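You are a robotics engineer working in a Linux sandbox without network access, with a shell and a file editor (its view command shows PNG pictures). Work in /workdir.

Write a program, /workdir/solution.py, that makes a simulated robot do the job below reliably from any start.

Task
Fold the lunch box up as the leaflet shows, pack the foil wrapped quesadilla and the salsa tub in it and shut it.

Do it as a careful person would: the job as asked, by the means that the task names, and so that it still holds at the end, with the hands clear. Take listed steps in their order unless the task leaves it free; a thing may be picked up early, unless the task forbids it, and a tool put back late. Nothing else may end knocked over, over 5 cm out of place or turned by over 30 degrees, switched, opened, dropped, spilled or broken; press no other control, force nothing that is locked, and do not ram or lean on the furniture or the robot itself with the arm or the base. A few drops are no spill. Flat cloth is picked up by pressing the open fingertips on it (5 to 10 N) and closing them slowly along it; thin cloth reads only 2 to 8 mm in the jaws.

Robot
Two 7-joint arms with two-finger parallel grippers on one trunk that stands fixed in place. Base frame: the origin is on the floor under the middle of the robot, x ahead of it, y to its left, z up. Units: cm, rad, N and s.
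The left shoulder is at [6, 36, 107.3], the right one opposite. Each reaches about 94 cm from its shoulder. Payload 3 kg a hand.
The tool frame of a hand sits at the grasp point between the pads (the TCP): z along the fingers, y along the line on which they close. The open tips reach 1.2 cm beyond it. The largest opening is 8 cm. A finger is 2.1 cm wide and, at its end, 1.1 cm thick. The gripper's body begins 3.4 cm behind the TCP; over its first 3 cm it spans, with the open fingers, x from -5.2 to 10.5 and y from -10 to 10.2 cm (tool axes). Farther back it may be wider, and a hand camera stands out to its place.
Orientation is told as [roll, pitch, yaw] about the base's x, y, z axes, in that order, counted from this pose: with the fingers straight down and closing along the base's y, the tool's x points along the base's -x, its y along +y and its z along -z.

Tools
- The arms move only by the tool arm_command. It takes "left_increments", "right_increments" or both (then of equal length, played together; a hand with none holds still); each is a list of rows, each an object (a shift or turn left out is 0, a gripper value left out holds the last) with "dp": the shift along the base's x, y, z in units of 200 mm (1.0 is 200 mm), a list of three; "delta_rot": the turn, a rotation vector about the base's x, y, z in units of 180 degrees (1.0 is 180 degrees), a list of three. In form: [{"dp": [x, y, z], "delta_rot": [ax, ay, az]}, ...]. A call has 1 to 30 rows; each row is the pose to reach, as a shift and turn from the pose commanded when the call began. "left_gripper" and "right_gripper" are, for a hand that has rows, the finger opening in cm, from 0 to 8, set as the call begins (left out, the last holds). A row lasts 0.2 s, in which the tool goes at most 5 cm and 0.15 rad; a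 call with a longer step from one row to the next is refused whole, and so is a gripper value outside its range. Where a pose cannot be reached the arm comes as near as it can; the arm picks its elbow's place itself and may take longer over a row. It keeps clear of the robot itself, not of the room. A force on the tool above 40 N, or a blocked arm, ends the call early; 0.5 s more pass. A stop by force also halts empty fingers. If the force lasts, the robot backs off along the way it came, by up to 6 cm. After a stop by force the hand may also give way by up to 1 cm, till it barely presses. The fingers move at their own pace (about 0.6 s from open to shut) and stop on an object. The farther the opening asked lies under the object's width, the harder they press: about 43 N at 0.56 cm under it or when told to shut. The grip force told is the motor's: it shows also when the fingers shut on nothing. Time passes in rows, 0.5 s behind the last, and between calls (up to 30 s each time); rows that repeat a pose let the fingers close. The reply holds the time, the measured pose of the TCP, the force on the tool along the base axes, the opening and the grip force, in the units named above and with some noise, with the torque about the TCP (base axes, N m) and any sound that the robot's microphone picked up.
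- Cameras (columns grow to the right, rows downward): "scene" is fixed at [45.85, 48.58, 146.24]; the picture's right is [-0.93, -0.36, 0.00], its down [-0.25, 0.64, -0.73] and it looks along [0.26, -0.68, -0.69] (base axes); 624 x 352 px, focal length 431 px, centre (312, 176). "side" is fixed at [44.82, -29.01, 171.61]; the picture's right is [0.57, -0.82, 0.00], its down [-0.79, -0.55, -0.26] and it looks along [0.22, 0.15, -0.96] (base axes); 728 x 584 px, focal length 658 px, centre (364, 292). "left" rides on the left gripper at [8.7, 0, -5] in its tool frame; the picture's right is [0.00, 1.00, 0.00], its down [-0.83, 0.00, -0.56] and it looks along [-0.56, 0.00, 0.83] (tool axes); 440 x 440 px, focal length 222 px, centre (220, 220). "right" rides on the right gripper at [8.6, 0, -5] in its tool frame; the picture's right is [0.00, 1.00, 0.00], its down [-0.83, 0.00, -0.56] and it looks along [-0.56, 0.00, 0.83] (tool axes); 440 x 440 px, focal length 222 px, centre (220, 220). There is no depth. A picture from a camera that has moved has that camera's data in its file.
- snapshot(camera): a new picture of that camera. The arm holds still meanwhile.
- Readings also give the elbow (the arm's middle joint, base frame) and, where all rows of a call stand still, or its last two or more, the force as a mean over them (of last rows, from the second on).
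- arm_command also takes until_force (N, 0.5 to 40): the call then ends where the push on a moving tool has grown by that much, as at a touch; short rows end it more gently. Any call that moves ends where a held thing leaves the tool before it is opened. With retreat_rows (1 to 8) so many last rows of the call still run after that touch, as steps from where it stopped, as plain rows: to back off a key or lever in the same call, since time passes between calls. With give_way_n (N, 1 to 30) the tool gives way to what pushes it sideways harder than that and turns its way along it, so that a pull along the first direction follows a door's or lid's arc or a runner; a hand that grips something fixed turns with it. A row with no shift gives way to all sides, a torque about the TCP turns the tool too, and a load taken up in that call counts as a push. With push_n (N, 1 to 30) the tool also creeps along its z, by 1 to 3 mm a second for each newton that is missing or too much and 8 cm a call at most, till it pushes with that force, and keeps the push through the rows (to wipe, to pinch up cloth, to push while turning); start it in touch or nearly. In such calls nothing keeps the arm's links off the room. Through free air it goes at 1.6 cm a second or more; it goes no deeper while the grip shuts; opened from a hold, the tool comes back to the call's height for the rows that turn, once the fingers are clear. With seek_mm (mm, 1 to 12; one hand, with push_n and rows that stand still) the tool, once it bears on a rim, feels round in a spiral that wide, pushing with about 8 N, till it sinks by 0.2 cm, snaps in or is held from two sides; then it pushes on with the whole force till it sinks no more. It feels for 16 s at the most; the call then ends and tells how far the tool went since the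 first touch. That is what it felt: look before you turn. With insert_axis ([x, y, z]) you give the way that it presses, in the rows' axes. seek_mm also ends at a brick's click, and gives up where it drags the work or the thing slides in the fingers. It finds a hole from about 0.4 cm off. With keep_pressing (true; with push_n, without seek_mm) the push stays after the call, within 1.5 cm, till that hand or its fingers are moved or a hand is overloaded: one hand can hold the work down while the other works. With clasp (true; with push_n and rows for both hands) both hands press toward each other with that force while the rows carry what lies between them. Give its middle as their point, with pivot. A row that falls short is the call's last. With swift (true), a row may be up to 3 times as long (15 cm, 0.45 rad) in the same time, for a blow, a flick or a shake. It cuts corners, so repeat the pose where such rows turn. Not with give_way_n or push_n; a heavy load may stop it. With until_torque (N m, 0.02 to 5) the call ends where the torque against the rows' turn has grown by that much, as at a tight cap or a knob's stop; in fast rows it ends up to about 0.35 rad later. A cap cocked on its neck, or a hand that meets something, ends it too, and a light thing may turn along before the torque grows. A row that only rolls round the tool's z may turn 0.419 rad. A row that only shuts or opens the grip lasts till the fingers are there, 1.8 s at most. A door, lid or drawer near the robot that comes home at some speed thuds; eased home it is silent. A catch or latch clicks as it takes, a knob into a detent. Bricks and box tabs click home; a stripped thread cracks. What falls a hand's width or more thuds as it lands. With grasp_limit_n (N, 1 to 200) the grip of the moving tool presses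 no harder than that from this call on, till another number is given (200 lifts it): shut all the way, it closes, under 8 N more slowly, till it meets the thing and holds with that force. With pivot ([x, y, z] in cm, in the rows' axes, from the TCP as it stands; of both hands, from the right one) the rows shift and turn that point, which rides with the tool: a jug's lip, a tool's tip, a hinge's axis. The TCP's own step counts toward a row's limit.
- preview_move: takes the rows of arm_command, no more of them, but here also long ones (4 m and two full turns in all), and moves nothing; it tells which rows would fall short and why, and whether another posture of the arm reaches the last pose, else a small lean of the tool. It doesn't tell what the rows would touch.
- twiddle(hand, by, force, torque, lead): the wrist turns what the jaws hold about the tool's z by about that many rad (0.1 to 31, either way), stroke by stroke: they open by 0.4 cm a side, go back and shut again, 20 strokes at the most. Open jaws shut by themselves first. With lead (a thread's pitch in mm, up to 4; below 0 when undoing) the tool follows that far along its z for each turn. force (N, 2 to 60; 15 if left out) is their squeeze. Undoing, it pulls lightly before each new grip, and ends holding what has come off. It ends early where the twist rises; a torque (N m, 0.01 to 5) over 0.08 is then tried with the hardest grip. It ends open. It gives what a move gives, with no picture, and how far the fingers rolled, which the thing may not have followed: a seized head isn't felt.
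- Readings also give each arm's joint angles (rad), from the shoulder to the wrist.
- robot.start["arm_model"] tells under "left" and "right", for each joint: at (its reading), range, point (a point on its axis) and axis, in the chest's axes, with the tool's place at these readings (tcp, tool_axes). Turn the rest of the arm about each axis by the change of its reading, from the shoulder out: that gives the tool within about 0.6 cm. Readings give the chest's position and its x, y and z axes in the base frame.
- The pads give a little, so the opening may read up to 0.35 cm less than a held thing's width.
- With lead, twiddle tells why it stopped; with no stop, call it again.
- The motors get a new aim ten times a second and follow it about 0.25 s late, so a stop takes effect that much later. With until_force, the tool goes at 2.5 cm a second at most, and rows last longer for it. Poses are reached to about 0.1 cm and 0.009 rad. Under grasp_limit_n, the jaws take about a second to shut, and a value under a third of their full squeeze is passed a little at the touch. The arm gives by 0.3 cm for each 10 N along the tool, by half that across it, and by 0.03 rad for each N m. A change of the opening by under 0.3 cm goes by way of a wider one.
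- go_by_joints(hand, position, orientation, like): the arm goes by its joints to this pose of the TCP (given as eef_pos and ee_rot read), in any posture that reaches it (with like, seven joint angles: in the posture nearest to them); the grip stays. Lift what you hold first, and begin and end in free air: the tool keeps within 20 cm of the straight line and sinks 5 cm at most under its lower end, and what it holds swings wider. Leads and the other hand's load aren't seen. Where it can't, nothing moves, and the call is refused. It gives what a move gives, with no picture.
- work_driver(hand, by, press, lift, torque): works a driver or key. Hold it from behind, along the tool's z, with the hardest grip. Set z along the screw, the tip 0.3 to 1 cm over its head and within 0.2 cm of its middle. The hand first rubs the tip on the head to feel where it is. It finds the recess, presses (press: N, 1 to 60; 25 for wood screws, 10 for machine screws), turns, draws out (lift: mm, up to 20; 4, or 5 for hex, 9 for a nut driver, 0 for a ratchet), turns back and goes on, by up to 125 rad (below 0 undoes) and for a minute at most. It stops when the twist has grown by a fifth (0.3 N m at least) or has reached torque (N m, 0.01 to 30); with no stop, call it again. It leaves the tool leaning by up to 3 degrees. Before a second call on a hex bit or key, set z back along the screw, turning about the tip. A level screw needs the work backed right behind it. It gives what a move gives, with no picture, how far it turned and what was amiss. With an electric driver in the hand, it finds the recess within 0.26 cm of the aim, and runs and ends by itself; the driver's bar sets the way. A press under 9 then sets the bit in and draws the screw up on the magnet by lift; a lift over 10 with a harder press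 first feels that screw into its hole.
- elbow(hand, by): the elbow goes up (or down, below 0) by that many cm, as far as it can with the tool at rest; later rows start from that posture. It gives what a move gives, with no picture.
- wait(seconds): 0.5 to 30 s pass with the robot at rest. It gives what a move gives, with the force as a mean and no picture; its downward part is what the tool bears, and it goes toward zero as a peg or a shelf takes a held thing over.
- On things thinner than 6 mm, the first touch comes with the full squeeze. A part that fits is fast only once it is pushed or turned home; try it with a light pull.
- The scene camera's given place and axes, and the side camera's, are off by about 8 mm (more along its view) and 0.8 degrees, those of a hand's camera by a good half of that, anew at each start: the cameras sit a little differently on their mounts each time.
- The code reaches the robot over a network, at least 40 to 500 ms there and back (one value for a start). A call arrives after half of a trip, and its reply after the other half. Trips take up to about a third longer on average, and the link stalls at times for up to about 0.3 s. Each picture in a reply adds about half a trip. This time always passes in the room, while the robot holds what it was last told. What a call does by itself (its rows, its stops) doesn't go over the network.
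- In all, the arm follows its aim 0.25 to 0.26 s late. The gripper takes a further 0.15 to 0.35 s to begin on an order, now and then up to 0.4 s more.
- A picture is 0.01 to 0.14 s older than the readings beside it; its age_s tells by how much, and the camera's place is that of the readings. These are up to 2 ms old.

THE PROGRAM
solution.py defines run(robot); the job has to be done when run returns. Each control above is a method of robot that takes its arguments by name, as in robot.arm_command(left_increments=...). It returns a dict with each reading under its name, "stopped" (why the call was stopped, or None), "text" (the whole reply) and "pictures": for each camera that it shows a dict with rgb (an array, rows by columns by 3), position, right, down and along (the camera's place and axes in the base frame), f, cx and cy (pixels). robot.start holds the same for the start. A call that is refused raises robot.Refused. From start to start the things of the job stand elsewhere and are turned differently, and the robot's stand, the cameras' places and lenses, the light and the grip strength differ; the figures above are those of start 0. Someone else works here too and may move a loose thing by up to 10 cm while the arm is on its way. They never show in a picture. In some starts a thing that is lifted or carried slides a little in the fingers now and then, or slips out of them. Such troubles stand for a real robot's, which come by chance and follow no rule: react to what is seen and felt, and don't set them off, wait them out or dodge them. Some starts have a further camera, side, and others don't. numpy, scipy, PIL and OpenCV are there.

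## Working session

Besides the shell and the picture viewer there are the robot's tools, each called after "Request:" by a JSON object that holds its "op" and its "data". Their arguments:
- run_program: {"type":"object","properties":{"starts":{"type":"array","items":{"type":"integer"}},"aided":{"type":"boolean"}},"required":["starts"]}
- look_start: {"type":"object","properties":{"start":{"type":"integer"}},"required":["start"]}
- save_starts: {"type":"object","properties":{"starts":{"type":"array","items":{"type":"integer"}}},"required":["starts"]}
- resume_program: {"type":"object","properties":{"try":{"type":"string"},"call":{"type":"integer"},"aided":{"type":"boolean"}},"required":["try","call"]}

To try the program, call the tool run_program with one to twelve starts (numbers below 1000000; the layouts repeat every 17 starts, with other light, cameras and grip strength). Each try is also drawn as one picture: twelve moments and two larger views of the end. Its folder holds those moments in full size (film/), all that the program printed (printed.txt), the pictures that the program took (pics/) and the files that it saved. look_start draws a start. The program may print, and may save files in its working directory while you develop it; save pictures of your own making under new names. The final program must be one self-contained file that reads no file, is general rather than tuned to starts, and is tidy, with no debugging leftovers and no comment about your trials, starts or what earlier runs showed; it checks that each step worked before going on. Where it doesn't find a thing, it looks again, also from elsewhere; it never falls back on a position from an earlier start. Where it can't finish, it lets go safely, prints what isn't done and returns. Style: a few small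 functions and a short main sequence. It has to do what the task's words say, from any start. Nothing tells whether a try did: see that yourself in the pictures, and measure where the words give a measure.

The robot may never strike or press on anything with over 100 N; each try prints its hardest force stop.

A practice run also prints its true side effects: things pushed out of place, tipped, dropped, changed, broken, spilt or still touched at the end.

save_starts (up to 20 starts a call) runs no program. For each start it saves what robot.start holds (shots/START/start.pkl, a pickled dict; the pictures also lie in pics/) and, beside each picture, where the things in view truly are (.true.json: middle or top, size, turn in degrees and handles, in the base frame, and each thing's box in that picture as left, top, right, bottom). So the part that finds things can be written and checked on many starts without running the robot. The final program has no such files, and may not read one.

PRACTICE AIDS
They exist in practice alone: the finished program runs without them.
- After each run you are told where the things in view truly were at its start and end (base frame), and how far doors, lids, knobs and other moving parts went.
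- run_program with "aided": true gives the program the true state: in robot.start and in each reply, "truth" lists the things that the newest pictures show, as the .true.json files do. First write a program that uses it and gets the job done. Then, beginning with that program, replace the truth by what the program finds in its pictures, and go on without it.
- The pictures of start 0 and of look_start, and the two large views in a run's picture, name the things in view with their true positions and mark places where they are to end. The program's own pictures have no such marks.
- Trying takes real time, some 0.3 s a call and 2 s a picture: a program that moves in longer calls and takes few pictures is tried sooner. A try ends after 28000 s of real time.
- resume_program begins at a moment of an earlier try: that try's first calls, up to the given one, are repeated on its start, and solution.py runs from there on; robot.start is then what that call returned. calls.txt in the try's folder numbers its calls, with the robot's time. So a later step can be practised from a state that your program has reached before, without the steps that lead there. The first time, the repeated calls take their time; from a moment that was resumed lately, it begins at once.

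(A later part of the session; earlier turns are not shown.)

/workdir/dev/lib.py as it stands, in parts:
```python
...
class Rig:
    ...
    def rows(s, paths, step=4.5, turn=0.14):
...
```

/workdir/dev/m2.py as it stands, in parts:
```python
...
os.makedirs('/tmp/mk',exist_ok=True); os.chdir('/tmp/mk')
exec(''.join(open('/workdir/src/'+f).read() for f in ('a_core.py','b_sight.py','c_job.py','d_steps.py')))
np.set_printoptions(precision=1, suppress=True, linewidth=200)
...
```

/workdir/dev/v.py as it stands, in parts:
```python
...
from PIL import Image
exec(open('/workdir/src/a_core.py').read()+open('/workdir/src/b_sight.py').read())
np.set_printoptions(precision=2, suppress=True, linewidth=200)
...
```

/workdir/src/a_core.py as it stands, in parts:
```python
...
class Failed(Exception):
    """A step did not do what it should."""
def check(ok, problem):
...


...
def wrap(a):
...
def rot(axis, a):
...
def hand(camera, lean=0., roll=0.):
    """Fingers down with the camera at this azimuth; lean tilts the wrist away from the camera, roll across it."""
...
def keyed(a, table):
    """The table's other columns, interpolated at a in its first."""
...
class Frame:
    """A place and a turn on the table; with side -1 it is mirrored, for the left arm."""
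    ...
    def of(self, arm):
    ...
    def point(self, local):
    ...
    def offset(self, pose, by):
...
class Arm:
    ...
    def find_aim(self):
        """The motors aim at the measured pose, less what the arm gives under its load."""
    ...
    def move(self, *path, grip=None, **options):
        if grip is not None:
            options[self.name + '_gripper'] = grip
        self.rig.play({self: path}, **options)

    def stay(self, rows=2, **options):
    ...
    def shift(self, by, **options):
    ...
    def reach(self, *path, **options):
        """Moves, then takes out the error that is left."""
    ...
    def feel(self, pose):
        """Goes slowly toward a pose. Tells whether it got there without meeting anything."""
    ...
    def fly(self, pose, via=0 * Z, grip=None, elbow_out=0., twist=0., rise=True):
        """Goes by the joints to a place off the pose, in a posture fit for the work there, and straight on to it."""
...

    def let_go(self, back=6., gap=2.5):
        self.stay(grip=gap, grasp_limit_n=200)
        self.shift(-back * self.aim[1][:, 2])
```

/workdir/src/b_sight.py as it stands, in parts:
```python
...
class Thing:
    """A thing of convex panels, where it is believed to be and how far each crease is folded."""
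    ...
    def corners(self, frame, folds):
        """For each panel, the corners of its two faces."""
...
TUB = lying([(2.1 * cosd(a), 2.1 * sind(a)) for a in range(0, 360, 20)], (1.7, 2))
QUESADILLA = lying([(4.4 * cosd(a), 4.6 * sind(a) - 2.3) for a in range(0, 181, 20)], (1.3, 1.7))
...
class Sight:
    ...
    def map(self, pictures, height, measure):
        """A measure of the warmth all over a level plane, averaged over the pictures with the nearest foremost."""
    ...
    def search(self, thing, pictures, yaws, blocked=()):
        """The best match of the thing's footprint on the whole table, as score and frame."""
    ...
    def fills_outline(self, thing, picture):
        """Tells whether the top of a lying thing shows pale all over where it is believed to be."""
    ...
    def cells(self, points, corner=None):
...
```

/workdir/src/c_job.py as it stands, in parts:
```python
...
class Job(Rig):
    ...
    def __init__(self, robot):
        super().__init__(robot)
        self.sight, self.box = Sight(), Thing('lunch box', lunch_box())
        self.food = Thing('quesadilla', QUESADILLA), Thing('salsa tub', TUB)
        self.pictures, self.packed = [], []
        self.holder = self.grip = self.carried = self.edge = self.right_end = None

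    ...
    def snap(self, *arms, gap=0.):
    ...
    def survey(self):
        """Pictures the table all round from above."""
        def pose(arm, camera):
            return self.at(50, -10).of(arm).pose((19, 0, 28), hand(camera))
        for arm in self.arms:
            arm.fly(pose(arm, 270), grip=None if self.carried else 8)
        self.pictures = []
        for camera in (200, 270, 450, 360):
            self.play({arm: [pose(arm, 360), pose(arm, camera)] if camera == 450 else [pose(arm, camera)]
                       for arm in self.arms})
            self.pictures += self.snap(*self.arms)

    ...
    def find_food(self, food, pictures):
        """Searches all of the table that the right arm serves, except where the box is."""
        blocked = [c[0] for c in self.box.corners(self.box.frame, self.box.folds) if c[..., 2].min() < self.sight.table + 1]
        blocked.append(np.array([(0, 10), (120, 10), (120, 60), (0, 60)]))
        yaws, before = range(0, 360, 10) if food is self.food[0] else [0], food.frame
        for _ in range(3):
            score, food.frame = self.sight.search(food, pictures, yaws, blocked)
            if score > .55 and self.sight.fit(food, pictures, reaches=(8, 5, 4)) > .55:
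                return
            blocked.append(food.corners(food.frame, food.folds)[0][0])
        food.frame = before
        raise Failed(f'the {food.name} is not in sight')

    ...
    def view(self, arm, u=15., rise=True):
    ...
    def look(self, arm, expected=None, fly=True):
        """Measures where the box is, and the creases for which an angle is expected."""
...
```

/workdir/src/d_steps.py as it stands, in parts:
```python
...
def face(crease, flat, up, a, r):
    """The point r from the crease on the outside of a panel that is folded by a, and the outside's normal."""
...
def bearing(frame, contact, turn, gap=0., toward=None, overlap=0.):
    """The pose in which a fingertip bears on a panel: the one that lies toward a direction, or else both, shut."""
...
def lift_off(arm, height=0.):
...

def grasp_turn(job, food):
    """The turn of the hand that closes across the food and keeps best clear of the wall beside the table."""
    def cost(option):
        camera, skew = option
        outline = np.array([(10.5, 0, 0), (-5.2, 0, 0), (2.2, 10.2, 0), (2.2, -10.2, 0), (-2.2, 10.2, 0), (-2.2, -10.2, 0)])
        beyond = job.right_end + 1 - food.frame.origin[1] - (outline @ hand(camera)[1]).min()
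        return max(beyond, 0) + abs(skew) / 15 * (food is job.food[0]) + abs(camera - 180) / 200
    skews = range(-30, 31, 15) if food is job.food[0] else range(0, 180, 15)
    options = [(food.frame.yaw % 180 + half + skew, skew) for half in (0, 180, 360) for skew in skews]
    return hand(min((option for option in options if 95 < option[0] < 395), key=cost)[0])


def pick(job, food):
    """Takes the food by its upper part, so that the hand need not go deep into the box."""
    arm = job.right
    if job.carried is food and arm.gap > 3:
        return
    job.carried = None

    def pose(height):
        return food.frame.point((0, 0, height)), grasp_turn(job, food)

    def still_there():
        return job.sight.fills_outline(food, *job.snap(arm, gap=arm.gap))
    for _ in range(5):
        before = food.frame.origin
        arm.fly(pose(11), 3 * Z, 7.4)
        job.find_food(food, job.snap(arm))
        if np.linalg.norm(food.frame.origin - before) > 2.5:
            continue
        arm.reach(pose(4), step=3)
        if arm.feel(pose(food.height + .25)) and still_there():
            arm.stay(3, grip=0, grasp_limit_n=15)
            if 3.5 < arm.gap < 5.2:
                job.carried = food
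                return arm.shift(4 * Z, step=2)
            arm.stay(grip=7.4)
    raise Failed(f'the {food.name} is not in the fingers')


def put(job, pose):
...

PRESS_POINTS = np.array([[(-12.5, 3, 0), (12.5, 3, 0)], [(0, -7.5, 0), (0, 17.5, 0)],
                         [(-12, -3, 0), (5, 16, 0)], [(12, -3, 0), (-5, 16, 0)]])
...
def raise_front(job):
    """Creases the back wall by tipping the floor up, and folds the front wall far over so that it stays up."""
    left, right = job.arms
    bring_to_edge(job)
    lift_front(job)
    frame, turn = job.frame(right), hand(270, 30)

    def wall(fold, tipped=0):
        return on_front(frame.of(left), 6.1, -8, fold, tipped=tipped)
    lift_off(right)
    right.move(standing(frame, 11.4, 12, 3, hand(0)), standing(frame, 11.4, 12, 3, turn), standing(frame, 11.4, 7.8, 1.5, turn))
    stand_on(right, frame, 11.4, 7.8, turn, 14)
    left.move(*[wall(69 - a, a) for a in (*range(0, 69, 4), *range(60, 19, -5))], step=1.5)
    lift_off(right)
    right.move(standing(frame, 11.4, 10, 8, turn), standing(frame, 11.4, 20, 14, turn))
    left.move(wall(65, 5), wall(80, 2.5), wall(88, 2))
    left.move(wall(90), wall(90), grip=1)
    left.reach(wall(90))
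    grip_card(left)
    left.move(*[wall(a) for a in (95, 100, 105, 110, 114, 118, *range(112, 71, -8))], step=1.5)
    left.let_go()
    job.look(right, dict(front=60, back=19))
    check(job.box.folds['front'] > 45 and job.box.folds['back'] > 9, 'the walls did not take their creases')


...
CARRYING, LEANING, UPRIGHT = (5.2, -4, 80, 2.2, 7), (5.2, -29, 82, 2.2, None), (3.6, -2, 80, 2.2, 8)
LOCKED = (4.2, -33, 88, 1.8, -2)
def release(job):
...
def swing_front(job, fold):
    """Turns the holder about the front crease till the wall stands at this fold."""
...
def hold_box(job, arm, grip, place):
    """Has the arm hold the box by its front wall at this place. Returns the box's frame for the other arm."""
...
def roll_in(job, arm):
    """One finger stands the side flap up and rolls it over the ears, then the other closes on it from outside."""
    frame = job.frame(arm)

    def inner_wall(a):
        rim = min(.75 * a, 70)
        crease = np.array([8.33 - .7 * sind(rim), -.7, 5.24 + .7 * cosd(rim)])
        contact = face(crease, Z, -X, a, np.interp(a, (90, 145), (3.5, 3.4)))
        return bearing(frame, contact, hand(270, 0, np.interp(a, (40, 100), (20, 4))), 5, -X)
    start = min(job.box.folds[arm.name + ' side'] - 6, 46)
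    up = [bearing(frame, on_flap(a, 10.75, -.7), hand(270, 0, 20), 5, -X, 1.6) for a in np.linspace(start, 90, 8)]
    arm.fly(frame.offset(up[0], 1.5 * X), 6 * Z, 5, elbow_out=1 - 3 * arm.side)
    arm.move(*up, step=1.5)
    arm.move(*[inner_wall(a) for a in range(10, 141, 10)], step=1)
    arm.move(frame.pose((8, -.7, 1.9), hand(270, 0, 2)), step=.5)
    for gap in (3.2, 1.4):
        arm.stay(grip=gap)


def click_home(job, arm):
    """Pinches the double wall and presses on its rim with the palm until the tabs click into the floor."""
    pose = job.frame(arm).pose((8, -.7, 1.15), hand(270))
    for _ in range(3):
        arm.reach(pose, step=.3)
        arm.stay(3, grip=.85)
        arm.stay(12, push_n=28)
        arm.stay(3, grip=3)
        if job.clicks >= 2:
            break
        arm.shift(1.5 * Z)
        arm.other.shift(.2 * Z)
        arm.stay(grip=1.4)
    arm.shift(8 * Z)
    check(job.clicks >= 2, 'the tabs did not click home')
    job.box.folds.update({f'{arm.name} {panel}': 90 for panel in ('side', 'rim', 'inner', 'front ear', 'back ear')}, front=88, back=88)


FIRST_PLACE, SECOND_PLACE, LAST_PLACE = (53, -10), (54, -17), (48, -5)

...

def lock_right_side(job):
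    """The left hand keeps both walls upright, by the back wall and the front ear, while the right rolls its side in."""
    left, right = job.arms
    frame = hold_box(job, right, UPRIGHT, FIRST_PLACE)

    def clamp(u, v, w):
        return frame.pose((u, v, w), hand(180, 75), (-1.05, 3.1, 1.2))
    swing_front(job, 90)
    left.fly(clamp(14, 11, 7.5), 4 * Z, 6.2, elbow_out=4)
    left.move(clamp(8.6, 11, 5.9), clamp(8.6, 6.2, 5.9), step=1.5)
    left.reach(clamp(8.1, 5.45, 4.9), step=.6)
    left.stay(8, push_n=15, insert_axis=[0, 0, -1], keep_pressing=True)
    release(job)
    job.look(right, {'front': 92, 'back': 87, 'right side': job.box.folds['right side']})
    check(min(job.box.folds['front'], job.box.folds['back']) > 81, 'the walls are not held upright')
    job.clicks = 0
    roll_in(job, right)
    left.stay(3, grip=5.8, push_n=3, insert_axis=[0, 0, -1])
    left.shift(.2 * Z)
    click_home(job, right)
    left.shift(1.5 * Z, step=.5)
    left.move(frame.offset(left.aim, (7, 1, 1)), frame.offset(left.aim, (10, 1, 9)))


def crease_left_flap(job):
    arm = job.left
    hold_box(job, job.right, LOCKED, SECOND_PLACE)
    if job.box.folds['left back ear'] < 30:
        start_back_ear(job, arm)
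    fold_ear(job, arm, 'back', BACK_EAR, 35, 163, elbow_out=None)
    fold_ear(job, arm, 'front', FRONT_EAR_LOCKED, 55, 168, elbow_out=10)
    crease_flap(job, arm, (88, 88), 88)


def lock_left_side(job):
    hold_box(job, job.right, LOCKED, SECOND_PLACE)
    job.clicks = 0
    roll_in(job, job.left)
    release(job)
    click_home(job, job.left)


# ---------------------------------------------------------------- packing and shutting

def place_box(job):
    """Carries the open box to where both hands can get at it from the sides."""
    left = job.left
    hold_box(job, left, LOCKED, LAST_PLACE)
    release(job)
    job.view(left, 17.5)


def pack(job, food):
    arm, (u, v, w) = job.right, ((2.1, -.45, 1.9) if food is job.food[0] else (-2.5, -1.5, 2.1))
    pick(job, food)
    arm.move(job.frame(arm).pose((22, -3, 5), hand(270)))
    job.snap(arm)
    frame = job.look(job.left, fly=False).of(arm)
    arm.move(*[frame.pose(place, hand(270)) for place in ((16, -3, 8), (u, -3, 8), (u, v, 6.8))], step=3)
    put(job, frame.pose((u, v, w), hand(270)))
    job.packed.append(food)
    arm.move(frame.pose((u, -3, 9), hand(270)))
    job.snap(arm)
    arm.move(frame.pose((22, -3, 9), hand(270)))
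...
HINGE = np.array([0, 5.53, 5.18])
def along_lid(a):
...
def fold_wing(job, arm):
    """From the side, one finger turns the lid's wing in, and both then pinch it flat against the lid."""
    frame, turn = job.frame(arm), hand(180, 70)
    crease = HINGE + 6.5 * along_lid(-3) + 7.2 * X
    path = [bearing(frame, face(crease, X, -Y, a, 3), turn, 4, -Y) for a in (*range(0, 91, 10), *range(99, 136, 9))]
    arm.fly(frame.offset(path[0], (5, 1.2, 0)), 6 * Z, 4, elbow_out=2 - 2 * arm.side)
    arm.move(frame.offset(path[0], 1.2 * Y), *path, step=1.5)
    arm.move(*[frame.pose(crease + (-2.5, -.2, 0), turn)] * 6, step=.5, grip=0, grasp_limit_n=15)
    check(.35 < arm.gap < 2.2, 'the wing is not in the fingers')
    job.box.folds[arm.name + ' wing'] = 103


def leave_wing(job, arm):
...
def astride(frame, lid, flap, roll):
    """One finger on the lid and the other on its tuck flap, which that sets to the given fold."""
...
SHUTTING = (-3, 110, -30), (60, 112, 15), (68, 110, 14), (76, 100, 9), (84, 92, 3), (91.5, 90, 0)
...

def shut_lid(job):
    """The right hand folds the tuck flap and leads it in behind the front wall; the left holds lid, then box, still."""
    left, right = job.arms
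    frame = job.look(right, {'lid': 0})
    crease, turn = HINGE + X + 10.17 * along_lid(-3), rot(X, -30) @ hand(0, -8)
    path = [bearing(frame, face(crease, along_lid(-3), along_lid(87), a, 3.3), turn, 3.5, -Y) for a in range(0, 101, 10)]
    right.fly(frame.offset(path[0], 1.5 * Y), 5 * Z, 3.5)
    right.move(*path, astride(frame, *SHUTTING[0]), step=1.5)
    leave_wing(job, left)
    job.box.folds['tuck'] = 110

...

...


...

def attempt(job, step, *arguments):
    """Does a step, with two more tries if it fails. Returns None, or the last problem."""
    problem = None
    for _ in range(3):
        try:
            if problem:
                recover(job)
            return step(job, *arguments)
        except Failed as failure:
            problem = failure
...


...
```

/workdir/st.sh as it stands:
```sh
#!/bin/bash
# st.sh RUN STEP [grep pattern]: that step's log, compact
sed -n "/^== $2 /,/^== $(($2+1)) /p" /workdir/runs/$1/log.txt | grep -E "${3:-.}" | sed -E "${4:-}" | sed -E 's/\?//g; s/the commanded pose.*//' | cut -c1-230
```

View /workdir/runs/091_start3/film.png

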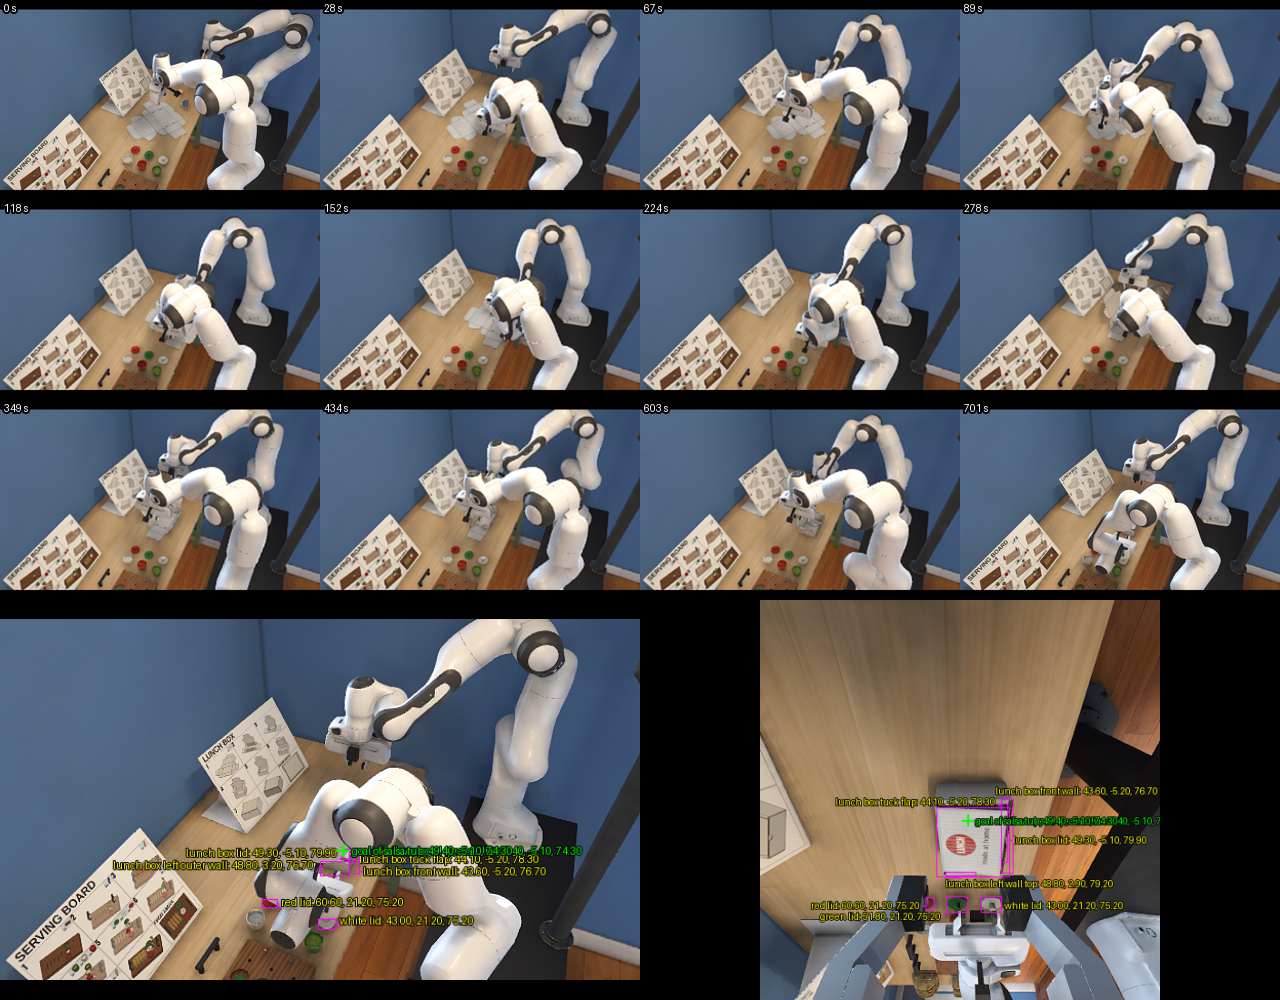

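```bash
cd /workdir; for s in 2 13 7; do echo S$s; ./st.sh 091_start$s 8 "click_home|lock_right_side:(11|17|18)" 's/LFE=[0-9]+ //; s/RBE=[0-9]+ RFE=[0-9]+ //; s/ @.*,-?[0-9]+//' | head -11; done; ./st.sh 091_start2 10 "click_home|release" 's/ RBE.*@/ @/'; ./st.sh 091_start2 11 "view|place" | tail -1
```

```text
S2
[227] lock_right_side:11 l[8.9 2.6 4.9] F[1.4 -0.6 13.6] g6.21 r[3.6 -5.1 4.2] F[0.8 2.9 -0.1] g0.26 | BW=87 FW=93 ROW=43
[241] lock_right_side:17 l[9.1 3.3 4.7] F[0.0 0.1 -0.8] g5.82 | BW=86 FW=81 RIW=105 ROW=89 RWT=68 tilt1
[242] lock_right_side:18 l[9.1 3.3 5.0] F[-0.2 -0.1 0.4] g5.83 | BW=86 FW=81 RIW=105 ROW=89 RWT=68
[243] click_home:4 r[7.8 -0.4 2.4] F[1.9 -0.2 2.5] g1.45 | BW=86 FW=81 RIW=108 ROW=90 RWT=66
[244] click_home:5 l[9.1 3.1 5.0] F[-0.2 0.5 -0.8] g5.84 r[8.0 -0.4 2.4] F[0.1 -1.2 0.4] g0.94 | BW=86 FW=81 RIW=113 ROW=90 RWT=67
[245] click_home:6 l[8.9 3.2 5.0] F[0.2 0.5 0.6] g5.83 r[8.0 -0.4 1.9] F[1.2 -6.9 25.7] g0.96 | BW=86 FW=82 RIW=105 ROW=90 RWT=75 tilt1
[246] click_home:7 r[8.1 -0.3 2.1] F[0.6 -1.1 4.6] g3.04 | BW=86 FW=82 RIW=105 ROW=90 RWT=74
[247] click_home:10 r[8.0 -0.4 2.2] F[0.5 0.1 -0.7] g3.04 | BW=82 FW=82 RIW=106 ROW=90 RWT=73
[248] click_home:11 l[8.9 3.3 5.2] F[-0.5 0.0 -0.3] g5.80 | BW=82 FW=82 RIW=106 ROW=90 RWT=73 tilt1
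[249] click_home:12 r[8.0 -0.3 2.2] F[-0.8 0.2 0.1] g1.43 | BW=82 FW=82 RIW=106 ROW=90 RWT=73 tilt1
[250] click_home:4 r[7.8 -0.4 2.1] F[0.4 0.4 2.6] g1.43 | BW=82 FW=82 RIW=106 ROW=90 RWT=73
S13
[245] lock_right_side:11 l[8.9 2.5 4.8] F[-0.1 0.0 14.1] g6.18 | BW=88 FW=92 ROW=44 RWT=3
[259] lock_right_side:17 l[9.0 2.5 4.8] F[-0.2 1.6 4.6] g5.76 | BW=86 FW=92 RIW=103 ROW=89 RWT=70 tilt1
[260] lock_right_side:18 l[9.1 2.7 4.8] F[-0.0 -0.2 1.8] g5.76 | BW=86 FW=92 RIW=103 ROW=89 RWT=70 tilt1
[261] click_home:4 r[7.8 -0.5 2.4] F[-0.2 -0.0 1.4] g1.42 | BW=86 FW=88 RIW=105 ROW=90 RWT=69
[262] click_home:4 r[7.8 -0.5 2.3] F[0.4 0.7 1.7] g1.43 | BW=86 FW=87 RIW=105 ROW=90 RWT=68
[263] click_home:5 l[8.9 2.8 4.9] F[1.3 1.1 2.3] g5.76 r[8.0 -0.5 2.3] F[1.5 -1.3 0.5] g0.90 | BW=86 FW=86 LBE=2 RIW=111 ROW=90 RWT=69
[264] click_home:6 l[8.9 2.7 4.9] F[2.2 2.4 1.5] g5.76 r[8.0 -0.5 2.0] F[3.8 -8.3 27.3] g0.91 | BW=86 FW=86 LBE=2 RIW=100 ROW=90 RWT=80 heard: click, click
[265] click_home:7 r[7.9 -0.4 2.1] F[1.0 -2.1 3.0] g3.02 | BW=86 FW=86 LBE=2 RIW=99 ROW=90 RWT=80
[266] click_home:13 l[8.9 2.8 4.9] F[0.2 0.1 1.7] g5.76 r[7.8 -0.5 8.8] F[-1.0 0.3 0.1] g3.02 | BW=86 FW=86 RIW=99 ROW=90 RWT=80
S7
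[210] lock_right_side:11 l[9.0 2.5 4.9] F[-1.6 0.7 13.2] g6.22 r[3.6 -5.1 4.2] F[-0.6 1.7 3.5] g0.30 | BW=88 FW=92 ROW=43 RWT=2
[224] lock_right_side:17 l[9.1 2.5 4.9] F[-0.4 1.5 4.9] g5.79 | BW=87 FW=92 RIW=105 ROW=89 RWT=69 tilt1
[225] lock_right_side:18 l[9.2 2.8 5.0] F[0.3 0.4 1.4] g5.79 r[7.8 -0.5 3.2] F[-0.5 -0.1 0.0] g1.42 | BW=87 FW=87 RIW=106 ROW=89 RWT=67 tilt1
[226] click_home:4 r[7.8 -0.5 2.4] F[0.0 -0.2 0.6] g1.42 | BW=87 FW=84 RIW=108 ROW=90 RWT=67
[227] click_home:4 r[7.9 -0.4 2.3] F[-0.7 0.2 0.9] g1.41 | BW=87 FW=84 RIW=108 ROW=90 RWT=66
[228] click_home:5 r[8.1 -0.4 2.3] F[0.8 -0.6 0.5] g0.92 | BW=87 FW=82 RIW=112 ROW=90 RWT=68
[229] click_home:6 r[8.0 -0.5 1.8] F[4.0 -4.8 24.4] g0.96 | BW=87 FW=83 RIW=100 ROW=90 RWT=80 heard: click, click
[230] click_home:7 r[8.0 -0.3 2.1] F[0.4 -0.9 3.2] g3.06 | BW=87 FW=83 RIW=100 ROW=90 RWT=79
[231] click_home:13 r[8.1 -0.6 8.7] F[0.3 -0.8 -0.2] g3.06 | BW=87 FW=83 RIW=100 ROW=90 RWT=79
[313] release:2 l[7.7 -0.7 3.1] F[0.2 0.7 0.4] g1.64 r[4.9 -5.4 4.2] F[-0.0 -0.4 0.5] g2.45 | BW=84 FW=87 LBE=89 LFE=89 LIW=87 LOW=89 LWT=81 @54.1,-16.7,-90
[314] release:2 l[7.7 -0.7 3.1] F[-0.7 -0.7 0.5] g1.66 r[9.0 -5.8 10.2] F[0.1 1.0 0.4] g2.45 | BW=84 FW=87 LBE=89 LFE=89 LIW=87 LOW=89 LWT=80 @54.1,-16.7,-90
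[315] click_home:4 l[7.6 -0.7 3.0] F[2.6 -3.1 11.7] g1.68 | BW=84 FW=87 LBE=90 LFE=90 LIW=91 LOW=90 LWT=77 @54.2,-16.8,-90
[316] click_home:4 l[7.7 -0.7 2.6] F[-0.9 0.4 12.9] g1.70 | BW=84 FW=87 LBE=89 LFE=90 LIW=92 LOW=90 LWT=77 @54.2,-16.8,-90
[317] click_home:5 l[8.0 -0.6 2.4] F[-0.9 0.9 9.7] g0.92 | BW=84 FW=87 LBE=89 LFE=90 LIW=102 LOW=90 LWT=79 @54.2,-17.0,-89
[318] click_home:6 l[8.0 -0.7 1.9] F[3.8 -2.8 27.7] g0.92 r[8.6 -6.2 10.2] F[0.2 -0.0 -0.3] g2.45 | BW=84 FW=87 LBE=90 LFE=90 LIW=94 LOW=90 LWT=86 @54.3,-17.0,-89 heard: click, click
[319] click_home:7 l[8.0 -0.7 2.0] F[-0.4 -0.8 2.4] g3.05 r[8.6 -6.2 10.2] F[-0.3 0.1 -1.2] g2.45 | BW=84 FW=87 LBE=89 LFE=90 LIW=93 LOW=90 LWT=86 @54.4,-17.0,-89
[320] click_home:13 l[8.1 -1.0 8.4] F[1.0 0.2 -0.9] g3.05 | BW=84 FW=87 LBE=89 LFE=89 LIW=93 LOW=89 LWT=86 @54.4,-17.0,-89
[340] place_box:5 l[17.4 2.2 24.2] F[-1.2 0.2 0.5] g2.46 | BW=84 FW=87 LBE=89 LFE=89 LIW=93 LOW=89 LWT=86 RBE=89 RFE=89 RIW=100 ROW=90 RWT=79 @48.2,-4.9,-90
```

```bash
cd /workdir; for s in 1 9; do echo S$s; grep -B2 -A2 "left the tool" runs/091_start$s/log.txt | sed -E 's/\?//g; s/the commanded pose.*//' | cut -c1-200 | head -16; done; grep -n -i -B1 -A3 "slip" runs/091_start1/log.txt | cut -c1-200 | head -20; ls runs | grep -c .; grep -l "left the tool" runs/*/log.txt
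```

```text
S1
[33] pick:23 l[11.9 -20.8 24.2] F[0.5 0.1 0.3] g0.00 r[15.8 23.1 5.9] F[0.8 -0.3 0.2] g4.65 |  @59.1,-9.9,-133
[34] set_aside:15 l[11.7 -20.8 24.2] F[-2.0 0.1 1.0] g0.00 r[17.5 22.6 6.0] F[1.8 -0.9 1.3] g1.97 |  @59.1,-9.9,-133
   STOP stopped in row 3 (right hand): the held thing left the tool; 
[35] set_aside:15 l[11.9 -20.8 24.2] F[0.5 0.6 0.9] g0.00 r[22.8 20.4 4.0] F[-0.9 -0.2 0.3] g0.00 |  @59.1,-9.9,-133
[36] set_aside:16 |  @59.1,-9.9,-133
--
[335] click_home:4 r[7.8 -0.6 2.3] F[1.1 0.3 7.8] g1.43 | BW=80 FW=80 LFE=72 RBE=90 RFE=90 RIW=118 ROW=90 RWT=56 @53.3,-9.9,-91
[336] click_home:4 | BW=80 FW=80 LFE=73 RBE=90 RFE=90 RIW=119 ROW=90 RWT=54 @53.2,-9.9,-91
   STOP stopped in row 1 (right hand): the held thing left the tool; 
[337] click_home:5 l[8.9 3.1 5.2] F[1.2 2.1 0.3] g5.83 r[8.0 -0.5 2.3] F[0.6 -2.3 1.2] g0.93 | BW=82 FW=80 LFE=73 LLW=2 RBE=90 RFE=90 RIW=121 ROW=90 RWT=58 @53.3,-9.7,-92
[338] click_home:6 l[8.9 3.1 5.2] F[0.8 1.7 -0.3] g5.81 r[8.0 -0.4 2.0] F[2.9 -7.2 26.9] g0.91 | BW=84 FW=81 LFE=73 LLW=2 RBE=90 RFE=90 RIW=116 ROW=90 RWT=64 @53.3,-9.7,-92
--
[354] recover:7 l[15.9 2.4 8.1] F[0.3 -0.3 0.2] g5.80 r[7.0 -0.3 10.5] F[0.2 0.8 0.2] g1.69 | BW=79 FW=78 LFE=61 RBE=89 RFE=90 RIW=116 ROW=90 RWT=50 @53.3,-10.8,-94 tilt14
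[355] recover:8 l[16.0 2.5 23.7] F[-0.9 0.1 0.3] g5.80 r[7.2 -0.3 10.5] F[0.0 -0.1 1.0] g1.51 | BW=79 FW=79 LFE=61 RBE=90 RFE=90 RIW=120 ROW=90 RWT=48 @53.3,-10.7,-94 tilt12
   STOP stopped in row 4 (right hand): the held thing left the tool; 
[356] recover:5 r[7.4 -0.4 10.5] F[0.0 0.0 -0.4] g3.04 | BW=70 FW=56 LFE=61 RBE=82 RFE=84 RIW=72 ROW=49 RWT=35 @53.4,-10.5,-94
S9
[277] click_home:4 r[7.8 -0.7 2.3] F[2.1 -1.0 1.6] g1.42 | BW=87 FW=82 LFE=72 RBE=90 RFE=90 RIW=107 ROW=90 RWT=67 @53.7,-10.2,-93
[278] click_home:5 r[7.4 -0.7 2.3] F[-0.1 -0.6 1.8] g2.28 | BW=87 FW=80 LFE=73 RBE=89 RFE=89 RIW=103 ROW=89 RWT=61 @53.4,-10.5,-91
   STOP stopped in row 3 (right hand): the held thing left the tool; 
[279] click_home:6 r[8.0 -0.7 1.9] F[4.9 -8.2 28.5] g0.96 | BW=87 FW=81 LFE=73 RBE=90 RFE=90 RIW=113 ROW=90 RWT=67 @53.6,-10.0,-92
[280] click_home:7 r[8.0 -0.6 2.2] F[0.4 -0.9 4.6] g2.98 | BW=87 FW=81 LFE=73 RBE=90 RFE=90 RIW=103 ROW=90 RWT=64 @53.6,-10.0,-92
--
[285] click_home:4 r[7.8 -0.7 2.2] F[1.3 -3.9 8.0] g1.47 | BW=87 FW=80 LFE=73 RBE=89 RFE=89 RIW=112 ROW=90 RWT=61 @53.3,-10.2,-91
[286] click_home:5 l[9.0 3.4 5.2] F[0.1 0.2 -1.0] g5.83 r[8.0 -0.6 2.3] F[-1.4 -2.3 7.0] g2.40 | BW=81 FW=81 LFE=73 RBE=90 RFE=90 RIW=112 ROW=90 RWT=58 @53.4,-10.0,-92
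   STOP stopped in row 3 (right hand): the held thing left the tool; 
[287] click_home:6 l[9.1 3.3 5.3] F[0.2 1.2 -0.2] g5.83 r[7.9 -0.6 1.9] F[5.5 -7.8 26.3] g0.96 | BW=81 FW=81 LFE=73 LLW=2 RBE=90 RFE=90 RIW=115 ROW=90 RWT=65 @53.4,-10.1,-92
[288] click_home:7 r[8.0 -0.5 2.2] F[0.0 -0.6 3.9] g2.97 | BW=81 FW=81 LFE=73 RBE=90 RFE=90 RIW=104 ROW=90 RWT=64 @53.4,-10.1,-92
--
[298] click_home:11 l[9.5 3.8 5.7] F[-0.2 0.3 0.2] g5.83 | BW=78 FW=78 LFE=73 RBE=89 RFE=89 RIW=102 ROW=89 RWT=55 @53.2,-10.6,-90
[299] click_home:12 l[9.0 3.6 5.7] F[0.5 0.1 0.8] g5.83 r[7.7 -0.6 2.5] F[0.4 -1.1 0.5] g1.51 | BW=79 FW=79 LFE=73 LLW=2 RBE=90 RFE=90 RIW=120 ROW=90 RWT=52 @53.3,-10.0,-91
   STOP stopped in row 2 (right hand): the held thing left the tool; 
[300] click_home:13 r[7.0 -0.4 10.6] F[0.0 -0.6 -0.9] g1.65 | BW=79 FW=78 LBE=3 LFE=75 LOW=-5 RBE=90 RFE=90 RIW=117 ROW=90 RWT=51 @53.2,-10.7,-92 tilt14
44-[36] set_aside:16 |  @59.1,-9.9,-133
45:   FAILED check:2 the quesadilla slipped out
46-[37] recover:5 l[11.9 -20.8 24.2] F[-0.4 -0.4 0.3] g2.99 |  @59.1,-9.9,-133
47-[38] recover:6 l[11.9 -20.8 25.2] F[1.1 -0.3 -0.5] g2.99 |  @59.1,-9.9,-133
48-[39] recover:7 l[11.9 -20.9 31.3] F[-0.9 0.0 -0.1] g2.99 |  @59.1,-9.9,-133
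113
runs/060_start14/log.txt
runs/081_start14/log.txt
runs/090_start0/log.txt
runs/091_start1/log.txt
runs/091_start13/log.txt
runs/091_start3/log.txt
runs/091_start9/log.txt
```

```bash
cd /workdir; cp -r src src_091; python3 - <<'EOF'
import re
def sub(path, old, new, count=1):
    s=open(path).read(); assert s.count(old)>=1, old; assert count!=1 or s.count(old)==1, ('multi',old); open(path,'w').write(s.replace(old,new))
A,B,C,D=['src/'+f for f in ('a_core.py','b_sight.py','c_job.py','d_steps.py')]
sub(A,"""            rows = rows[int(re.search(r'\\d+', stopped)[0]) if stopped else 30:]
""","""            rows = rows[int(re.search(r'\\d+', stopped)[0]) - 1 if stopped else 30:]
""")
sub(A,"options[self.name + '_gripper'] = grip","options[self.name + '_gripper'] = min(grip, 8)")
s=open(D).read()
def between(a,b,new):
    global s
    i=s.index(a); j=s.index(b,i); s=s[:i]+new+s[j:]
between('def grasp_turn','PRESS_POINTS = ','''def grasp_turn(job, food):
    """The turn of the hand that closes across the food and keeps best clear of the wall beside the table."""
    outline = np.array([(10.5, 0), (-5.2, 0), (2.2, 10.2), (2.2, -10.2), (-2.2, 10.2), (-2.2, -10.2)])

    def cost(camera):
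        beyond = job.right_end + 1 - food.frame.origin[1] - (outline @ hand(camera)[1, :2]).min()
        skew = abs(wrap(2 * (camera - food.frame.yaw))) / 2 if food is job.quesadilla else 0
        return max(beyond, 0) + skew / 15 + max(skew - 30, 0) + abs(camera - 180) / 200
    return hand(min(range(96, 395), key=cost))


def pick(job, food):
    """Takes the food by its upper part, so that the hand need not go deep into the box."""
    arm, off_middle = job.right, .7 if food is job.quesadilla else 0

    def pose(height):
        turn = grasp_turn(job, food)
        return food.frame.point((0, 0, height)) + off_middle * turn[:, 0], turn

    def still_there():
        return job.sight.fills_outline(food, *job.snap(arm, gap=arm.gap))
    for _ in range(5):
        before = food.frame.origin
        arm.fly(pose(11), 3 * Z, 7.4)
        job.find_food(food, job.snap(arm))
        if np.linalg.norm(food.frame.origin - before) > 2.5:
            continue
        arm.reach(pose(4), step=3)
        if arm.feel(pose(food.height + .25)) and still_there():
            arm.stay(3, grip=0, grasp_limit_n=15)
            if 3.5 < arm.gap < 5.2:
                job.carried = food
                return arm.shift(3 * Z, step=2)
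            arm.stay(grip=7.4)
    raise Failed(f'the {food.name} is not in the fingers')


def carry_food(job, *path):
    for pose in path:
        job.right.move(pose, step=3)
        check(job.right.gap > 3, f'the {job.carried.name} slipped out')


def put(job, pose):
    """Lowers the food until it stands, and lets go."""
    arm = job.right
    arm.feel(pose)
    check(arm.gap > 3 and arm.pose[0][2] < pose[0][2] + 1.3, f'the {job.carried.name} was not set down')
    arm.stay(grip=arm.gap + .6, grasp_limit_n=200)
    job.carried = None
    arm.shift(4 * Z, step=1.5)


def lay_down(job):
    """Puts the carried food on a free place by the table's right end."""
    sight, food = job.sight, job.carried
    free = np.uint8(sight.map(job.pictures, 0, like_wood) > .4)
    for thing in job.food:
        outline = sight.cells(thing.corners(thing.frame, thing.folds)[0][0])
        cv2.fillConvexPoly(free, outline, int(thing is food), shift=4)
        cv2.polylines(free, [outline], True, int(thing is food), 7, shift=4)
    y = max(job.right_end + 12, -43)
    room = cv2.distanceTransform(free, cv2.DIST_L2, 3)[:, np.searchsorted(sight.ys, y)] * sight.CELL
    x = sight.xs[(10 * np.minimum(room, 6) - abs(sight.xs - 50)).argmax()]
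    food.frame = Frame((x, y, sight.table), 0)
    low = food.frame.point((0, 0, food.height + .2))
    carry_food(job, (np.r_[x, y, job.right.aim[0][2]], hand(180)), (low + 2 * Z, hand(180)))
    put(job, (low, hand(180)))
    job.right.shift(6 * Z)


def set_aside(job, food):
    """Moves food that lies within the sweep of the flaps out of it."""
    if food.corners(food.frame, food.folds)[0][..., 1].max() > -36.5:
        pick(job, food)
        lay_down(job)
        job.find_food(food, job.snap(job.right))


''')
between("    left.move(wall(65, 5), wall(80, 2.5)","    check(job.box.folds['front'] > 45",'''    left.move(*[wall(a, 4) for a in (65, 80, 90, 100, 108, 115, 108, 100)], step=1.5)
    nearer = np.clip(frame.origin[0] - 45.7, 0, 2) * -X
    left.move(*[(wall(a, 4)[0] + f * nearer, wall(a, 4)[1]) for a, f in ((90, .4), (80, .8), (68, 1))], step=1)
    job.box.frame = Frame(frame.origin + nearer, frame.yaw)
    left.let_go()
    job.look(right, dict(front=60, back=19))
''')
between("def click_home","FIRST_PLACE, SECOND","""def click_home(job, arm):
    \"\"\"Pinches the double wall and presses on its rim with the palm. Tells whether the tabs clicked into the floor.\"\"\"
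    arm.reach(job.frame(arm).pose((8, -.7, 1.15), hand(270)), step=.3)
    arm.stay(3, grip=.85)
    arm.stay(14, push_n=28)
    arm.stay(3, grip=3)
    if job.clicks < 2:
        arm.shift(1.2 * Z)
        arm.stay(grip=1.4)
        return False
    arm.stay(10, push_n=28)
    arm.shift(8 * Z)
    locked = [f'{arm.name} {panel}' for panel in ('side', 'rim', 'inner', 'front ear', 'back ear')]
    job.box.folds.update(dict.fromkeys(locked, 90), front=88, back=88)
    return True


""")
between("def lock_right_side","def crease_left_flap",'''def lock_right_side(job):
    """The left hand keeps both walls upright, by the back wall and the front ear, while the right rolls its side in.

    The rim only drops between the walls when the front wall leans out a little, so the left hand eases off for that.
    """
    left, right = job.arms
    frame = hold_box(job, right, UPRIGHT, FIRST_PLACE)

    def clamp(u, v, w):
        return frame.pose((u, v, w), hand(180, 75), (-1.05, 4, 1.2))
    swing_front(job, 90)
    left.fly(clamp(14, 11, 7.5), 4 * Z, 8, elbow_out=4)
    left.move(clamp(8.6, 11, 6.2), clamp(8.6, 6.4, 6.2), step=1.5)
    left.reach(clamp(8.1, 5.55, 5.6), step=.6)
    left.bear_down(15)
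    release(job)
    job.holder, (seat, turn) = left, left.pose
    job.look(right, {'front': 92, 'back': 87, 'right side': job.box.folds['right side']})
    check(min(job.box.folds['front'], job.box.folds['back']) > 81, 'the walls are not held upright')
    roll_in(job, right)
    for ease in (.3, .4, .2, .5, .3, .1):
        left.aim = left.pose
        left.reach((np.r_[left.aim[0][:2], seat[2] + ease], turn))
        if click_home(job, right):
            left.shift(1.5 * Z, step=.5)
            left.move(frame.offset(left.aim, (7, 1, 1)), frame.offset(left.aim, (10, 1, 9)))
            job.holder = None
            return
        left.bear_down(15)
    raise Failed('the tabs did not click home')


''')
between("def lock_left_side","# ---------------------------------------------------------------- packing",'''def lock_left_side(job):
    hold_box(job, job.right, LOCKED, SECOND_PLACE)
    roll_in(job, job.left)
    release(job)
    check(any(click_home(job, job.left) for _ in range(5)), 'the tabs did not click home')


''')
s=s.replace("""    for gap in (3.2, 1.4):
        arm.stay(grip=gap)
""","""    for gap in (3.2, 1.4):
        arm.stay(grip=gap)
""").replace("""    start = min(job.box.folds[arm.name + ' side'] - 6, 46)
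""","""    job.clicks, start = 0, min(job.box.folds[arm.name + ' side'] - 6, 46)
""")
between("def place_box","HINGE = ",'''def place_box(job):
    """Carries the open box to where both hands can get at it from the sides."""
    hold_box(job, job.left, LOCKED, LAST_PLACE)
    release(job)


def pack(job, food):
    arm, (u, v, w) = job.right, (2.1, -.45, 1.9) if food is job.quesadilla else (-2.5, -.6, 2.1)
    job.view(job.left, 17.5)
    pick(job, food)
    carry_food(job, job.frame(arm).pose((20, -1, 4), hand(270)))
    frame = job.look(job.left, fly=False).of(arm)
    carry_food(job, *[frame.pose(place, hand(270)) for place in ((15, -1, 7.5), (u, -1, 7.5), (u, v, 6.5))])
    put(job, frame.pose((u, v, w), hand(270)))
    job.packed.append(food)
    arm.move(frame.pose((u, -2, 9), hand(270)), frame.pose((22, -3, 9), hand(270)))


''')
s=s.replace("""    job.box.folds[arm.name + ' wing'] = 103
""","""    job.holder, job.box.folds[arm.name + ' wing'] = arm, 103
""")
between("def shut_lid","def attempt",'''def tuck_lid(job):
    """The right hand folds the tuck flap and leads it in behind the front wall; the left holds lid, then box, still."""
    left, right = job.arms
    if job.holder is not left:
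        check(job.box.folds['lid'] < 20, 'the lid hangs half open')
        fold_wing(job, left)
    frame = job.look(right, dict(lid=0))
    crease, turn = HINGE + X + 10.17 * along_lid(-3), rot(X, -30) @ hand(0, -8)
    path = [bearing(frame, face(crease, along_lid(-3), along_lid(87), a, 3.3), turn, 3.5, -Y) for a in range(0, 101, 10)]
    right.fly(frame.offset(path[0], 1.5 * Y), 5 * Z, 3.5)
    right.move(*path, astride(frame, *SHUTTING[0]), step=1.5)
    leave_wing(job, left)

    def rim(u, w):
        return job.frame(left).pose((u, -1, w), hand(180, 80), (-1.05, 0, 1.2))

    def close(*angles):
        right.move(*[astride(frame, a, *keyed(a, SHUTTING)) for a in angles], step=1.2)
    left.move(rim(15, 10), rim(8.3, 7), step=2.5)
    left.reach(rim(8.15, 5.9))
    left.bear_down(12)
    close(*range(0, 51, 5))
    left.find_aim()
    left.move(*[frame.of(left).offset(left.aim, by) for by in ((0, 0, .4), (.3, 0, .8), (8, 0, 3))], step=2)
    close(55, 60, 63, 66, 69, 72, 76, 80, 84, 88, 90)
    lift_off(right, 8)
    left.move(frame.of(left).offset(left.aim, (2, 0, 16)))
    job.holder = None


def shut_lid(job):
    """Tucks the lid in, presses it down and sees that it stays."""
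    arm = job.right
    if job.box.folds['lid'] < 70:
        tuck_lid(job)
    frame = job.look(arm, dict(lid=88, tuck=90))
    check(job.box.folds['lid'] > 70, 'the lid sprang open')
    arm.fly(frame.pose((0, -3.2, 7.5), hand(0, -8)), 4 * Z, 0)
    arm.stay(12, push_n=8)
    height = arm.pose[0][2] - 1.2 - job.sight.table
    lift_off(arm)
    job.look(arm, dict(lid=90))
    check(height < 5.9 and job.box.folds['lid'] > 84, 'the lid is not right down')


# ---------------------------------------------------------------- the job

def clear_hands(job):
    """Frees both hands from the box, the one that holds it last, and puts down any food."""
    if job.right.gap < 3:
        job.carried = None
    for arm in sorted(job.arms, key=lambda arm: arm is job.holder):
        arm.find_aim()
        if arm is job.left or not job.carried:
            arm.stay(grip=arm.gap + 3, grasp_limit_n=200)
        arm.shift(Z, step=.5)
        arm.shift(-6 * arm.aim[1][:, 2], step=2)
        arm.shift(max(0, job.sight.table + (10 if job.carried else 24) - arm.aim[0][2]) * Z)
    job.holder = job.grip = None
    if job.carried:
        lay_down(job)


def recover(job):
    """Lets go and looks the table over afresh."""
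    clear_hands(job)
    if job.edge:
        job.survey()
        job.find_folded_box()
        for food in job.food:
            if food not in job.packed:
                job.find_food(food, job.pictures)


''')
s=s.replace('''    """Does a step, with two more tries if it fails. Returns None, or the last problem."""
    problem = None
    for _ in range(3):''','''    """Does a step, with three more tries if it fails. Returns None, or the last problem."""
    problem = None
    for _ in range(4):''')
s=s.replace('''        if problem:
            print(f'Stopped''','''        if problem:
            with suppress(Failed):
                clear_hands(job)
            print(f'Stopped''')
open(D,'w').write(s)
sub(A,'''    def let_go(self''','''    def bear_down(self, newtons):
        """Presses straight down and keeps that up till the hand is moved again."""
        self.stay(8, push_n=newtons, insert_axis=[0, 0, -1], keep_pressing=True)

    def let_go(self''')
sub(C,"self.food = Thing('quesadilla', QUESADILLA), Thing('salsa tub', TUB)","self.quesadilla, self.tub = self.food = Thing('quesadilla', QUESADILLA), Thing('salsa tub', TUB)")
sub(C,"food is self.food[0]","food is self.quesadilla")
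sub(C,"arm.fly(pose(arm, 270), grip=None if self.carried else 8)","arm.fly(pose(arm, 270), grip=8)")
EOF
cat dev/v.py; cat /tmp/a.py; for s in 1 2 4 7 9 15; do echo S$s; grep -E "survey" runs/091_start$s/log.txt | grep -oE "^\[[0-9]+\]" | tr -d '[]' | tr '\n' ' '; echo; done
```

```text
import pickle, glob, time, sys
from PIL import Image
exec(open('/workdir/src/a_core.py').read()+open('/workdir/src/b_sight.py').read())
np.set_printoptions(precision=2, suppress=True, linewidth=200)
def looks(d): return [pickle.load(open(f,'rb')) for f in sorted(glob.glob(f'/workdir/runs/{d}/look*.pkl'))]
def pic(L): p=Picture(L['picture'],L['camera']); p.rgb=L['picture']['rgb']; return p
NAMES={'front':'front wall','back':'back wall','lid':'lid','tuck':'tuck flap',**{f'{s} {a}':f'{s} {b}' for s in('left','right') for a,b in (('side','outer wall'),('rim','wall top'),('inner','inner wall'),('front ear','front ear'),('back ear','back ear'),('wing','lid wing'))}}
def truefolds(T): return {'floor':0.,**{k:T.get('lunch box '+v,{}).get('now',0.) for k,v in NAMES.items()}}
def trueframe(T,n='lunch box'): t=T[n]; return Frame([*t['centre'][:2],74.],t['yaw'])
def overlay(S,things,p,k=2,dots=True):
    im=cv2.resize(p.rgb,None,fx=k,fy=k,interpolation=cv2.INTER_CUBIC)
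    for t in things:
        C=t.corners(t.frame,t.folds); s,tg,n=S.edges(C,p,3)
        for c in C: cv2.polylines(im,[np.int32(16*((p.pixels(c[1],S.error[p.camera]).clip(-2000,2000)+.5)*k-.5))],True,(0,90,255),1,cv2.LINE_AA,4)
        at=p.pixels(on_edges(C,s),S.error[p.camera]); q=at+s[:,3:]*(tg-(at*s[:,3:]).sum(1))[:,None]
        if dots:
            for x in q: cv2.circle(im,tuple(map(int,((x+.5)*k-.5)*16)),16,(255,0,0),-1,cv2.LINE_AA,4)
    return im
def case(run, n, name='lunc'):
    """sight, thing (prior), picture, look for the fit after call n"""
    pr=pickle.load(open(f'/workdir/runs/{run}/fit{n:03d}_{name}.pkl','rb')); L=pickle.load(open(f'/workdir/runs/{run}/look{n:03d}.pkl','rb'))
    S=Sight(); S.error,S.wood,S.table=pr['error'],pr['wood'],pr['table']
    t=Thing(pr['thing'],{'lunc':lunch_box(),'ques':QUESADILLA,'sals':TUB}[name]); t.frame=Frame(pr['frame'][:3],pr['frame'][3]); t.folds.update(pr['folds'])
    return S,t,pic(L),L,pr
exec(open('/workdir/dev/v.py').read())
import os,itertools
def cases():
    for run in sorted(glob.glob('/workdir/runs/091*')):
        run=run.split('/')[-1]; log=open(f'/workdir/runs/{run}/log.txt').read().split('\n'); last=0; seen=0
        for l in log:
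            m=re.match(r'\[(\d+)\]',l)
            if m: last=int(m[1])
            if 'FIT recover' in l and 'lunch' in l and seen<1:
                seen+=1; yield run,last,l
for run,n,l in cases():
    S,t,p,L,pr=case(run,n); Ls=[pickle.load(open(f'/workdir/runs/{run}/look{k:03d}.pkl','rb')) for k in range(n-10,n+1) if os.path.exists(f'/workdir/runs/{run}/look{k:03d}.pkl')]
    P=[pic(x) for x in Ls]; T=truefolds(L['truth']); B=trueframe(L['truth'])
    print(run,n,len(P),l[:150]); print('   true',{k:round(v) for k,v in T.items() if abs(v)>4}); print('   prior',{k:round(v) for k,v in t.folds.items() if abs(v)>4})
    t0=time.time(); t.frame=B; t.folds=T; print('   true fit',S.fit(t,P,pr['creases']),time.time()-t0)
S1
1 2 3 4 5 6 7 8 9 10 11 12 13 14 15 16 44 45 46 47 48 49 50 51 52 53 54 55 56 57 58 71 72 73 74 75 76 77 78 79 80 81 82 83 84 85 86 87 360 361 362 363 364 365 366 367 368 369 370 371 372 373 374 375 376 377 386 387 388 389 390 391 392 393 394 395 396 397 398 399 
S2
1 2 3 4 5 6 7 8 9 10 11 12 13 14 15 16 426 427 428 429 430 431 432 433 434 435 436 437 438 439 440 441 442 443 461 462 463 464 465 466 467 468 469 470 471 472 473 474 475 476 477 478 
S4
1 2 3 4 5 6 7 8 9 10 11 12 13 14 15 118 119 120 121 122 123 124 125 126 127 128 129 130 131 132 133 134 
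S7
1 2 3 4 5 6 7 8 9 10 11 12 13 14 15 348 349 350 351 352 353 354 355 356 357 358 359 360 361 362 363 364 375 376 377 378 379 380 381 382 383 384 385 386 387 388 389 390 
S9
1 2 3 4 5 6 7 8 9 10 11 12 13 14 15 309 310 311 312 313 314 315 316 317 318 319 320 321 322 323 324 325 326 
S15
1 2 3 4 5 6 7 8 9 10 11 12 13 14 163 164 165 166 167 168 169 170 171 172 173 174 175 176 177 178 179 180 200 201 202 203 204 205 206 207 208 209 210 211 212 213 214 215 216 217 
```

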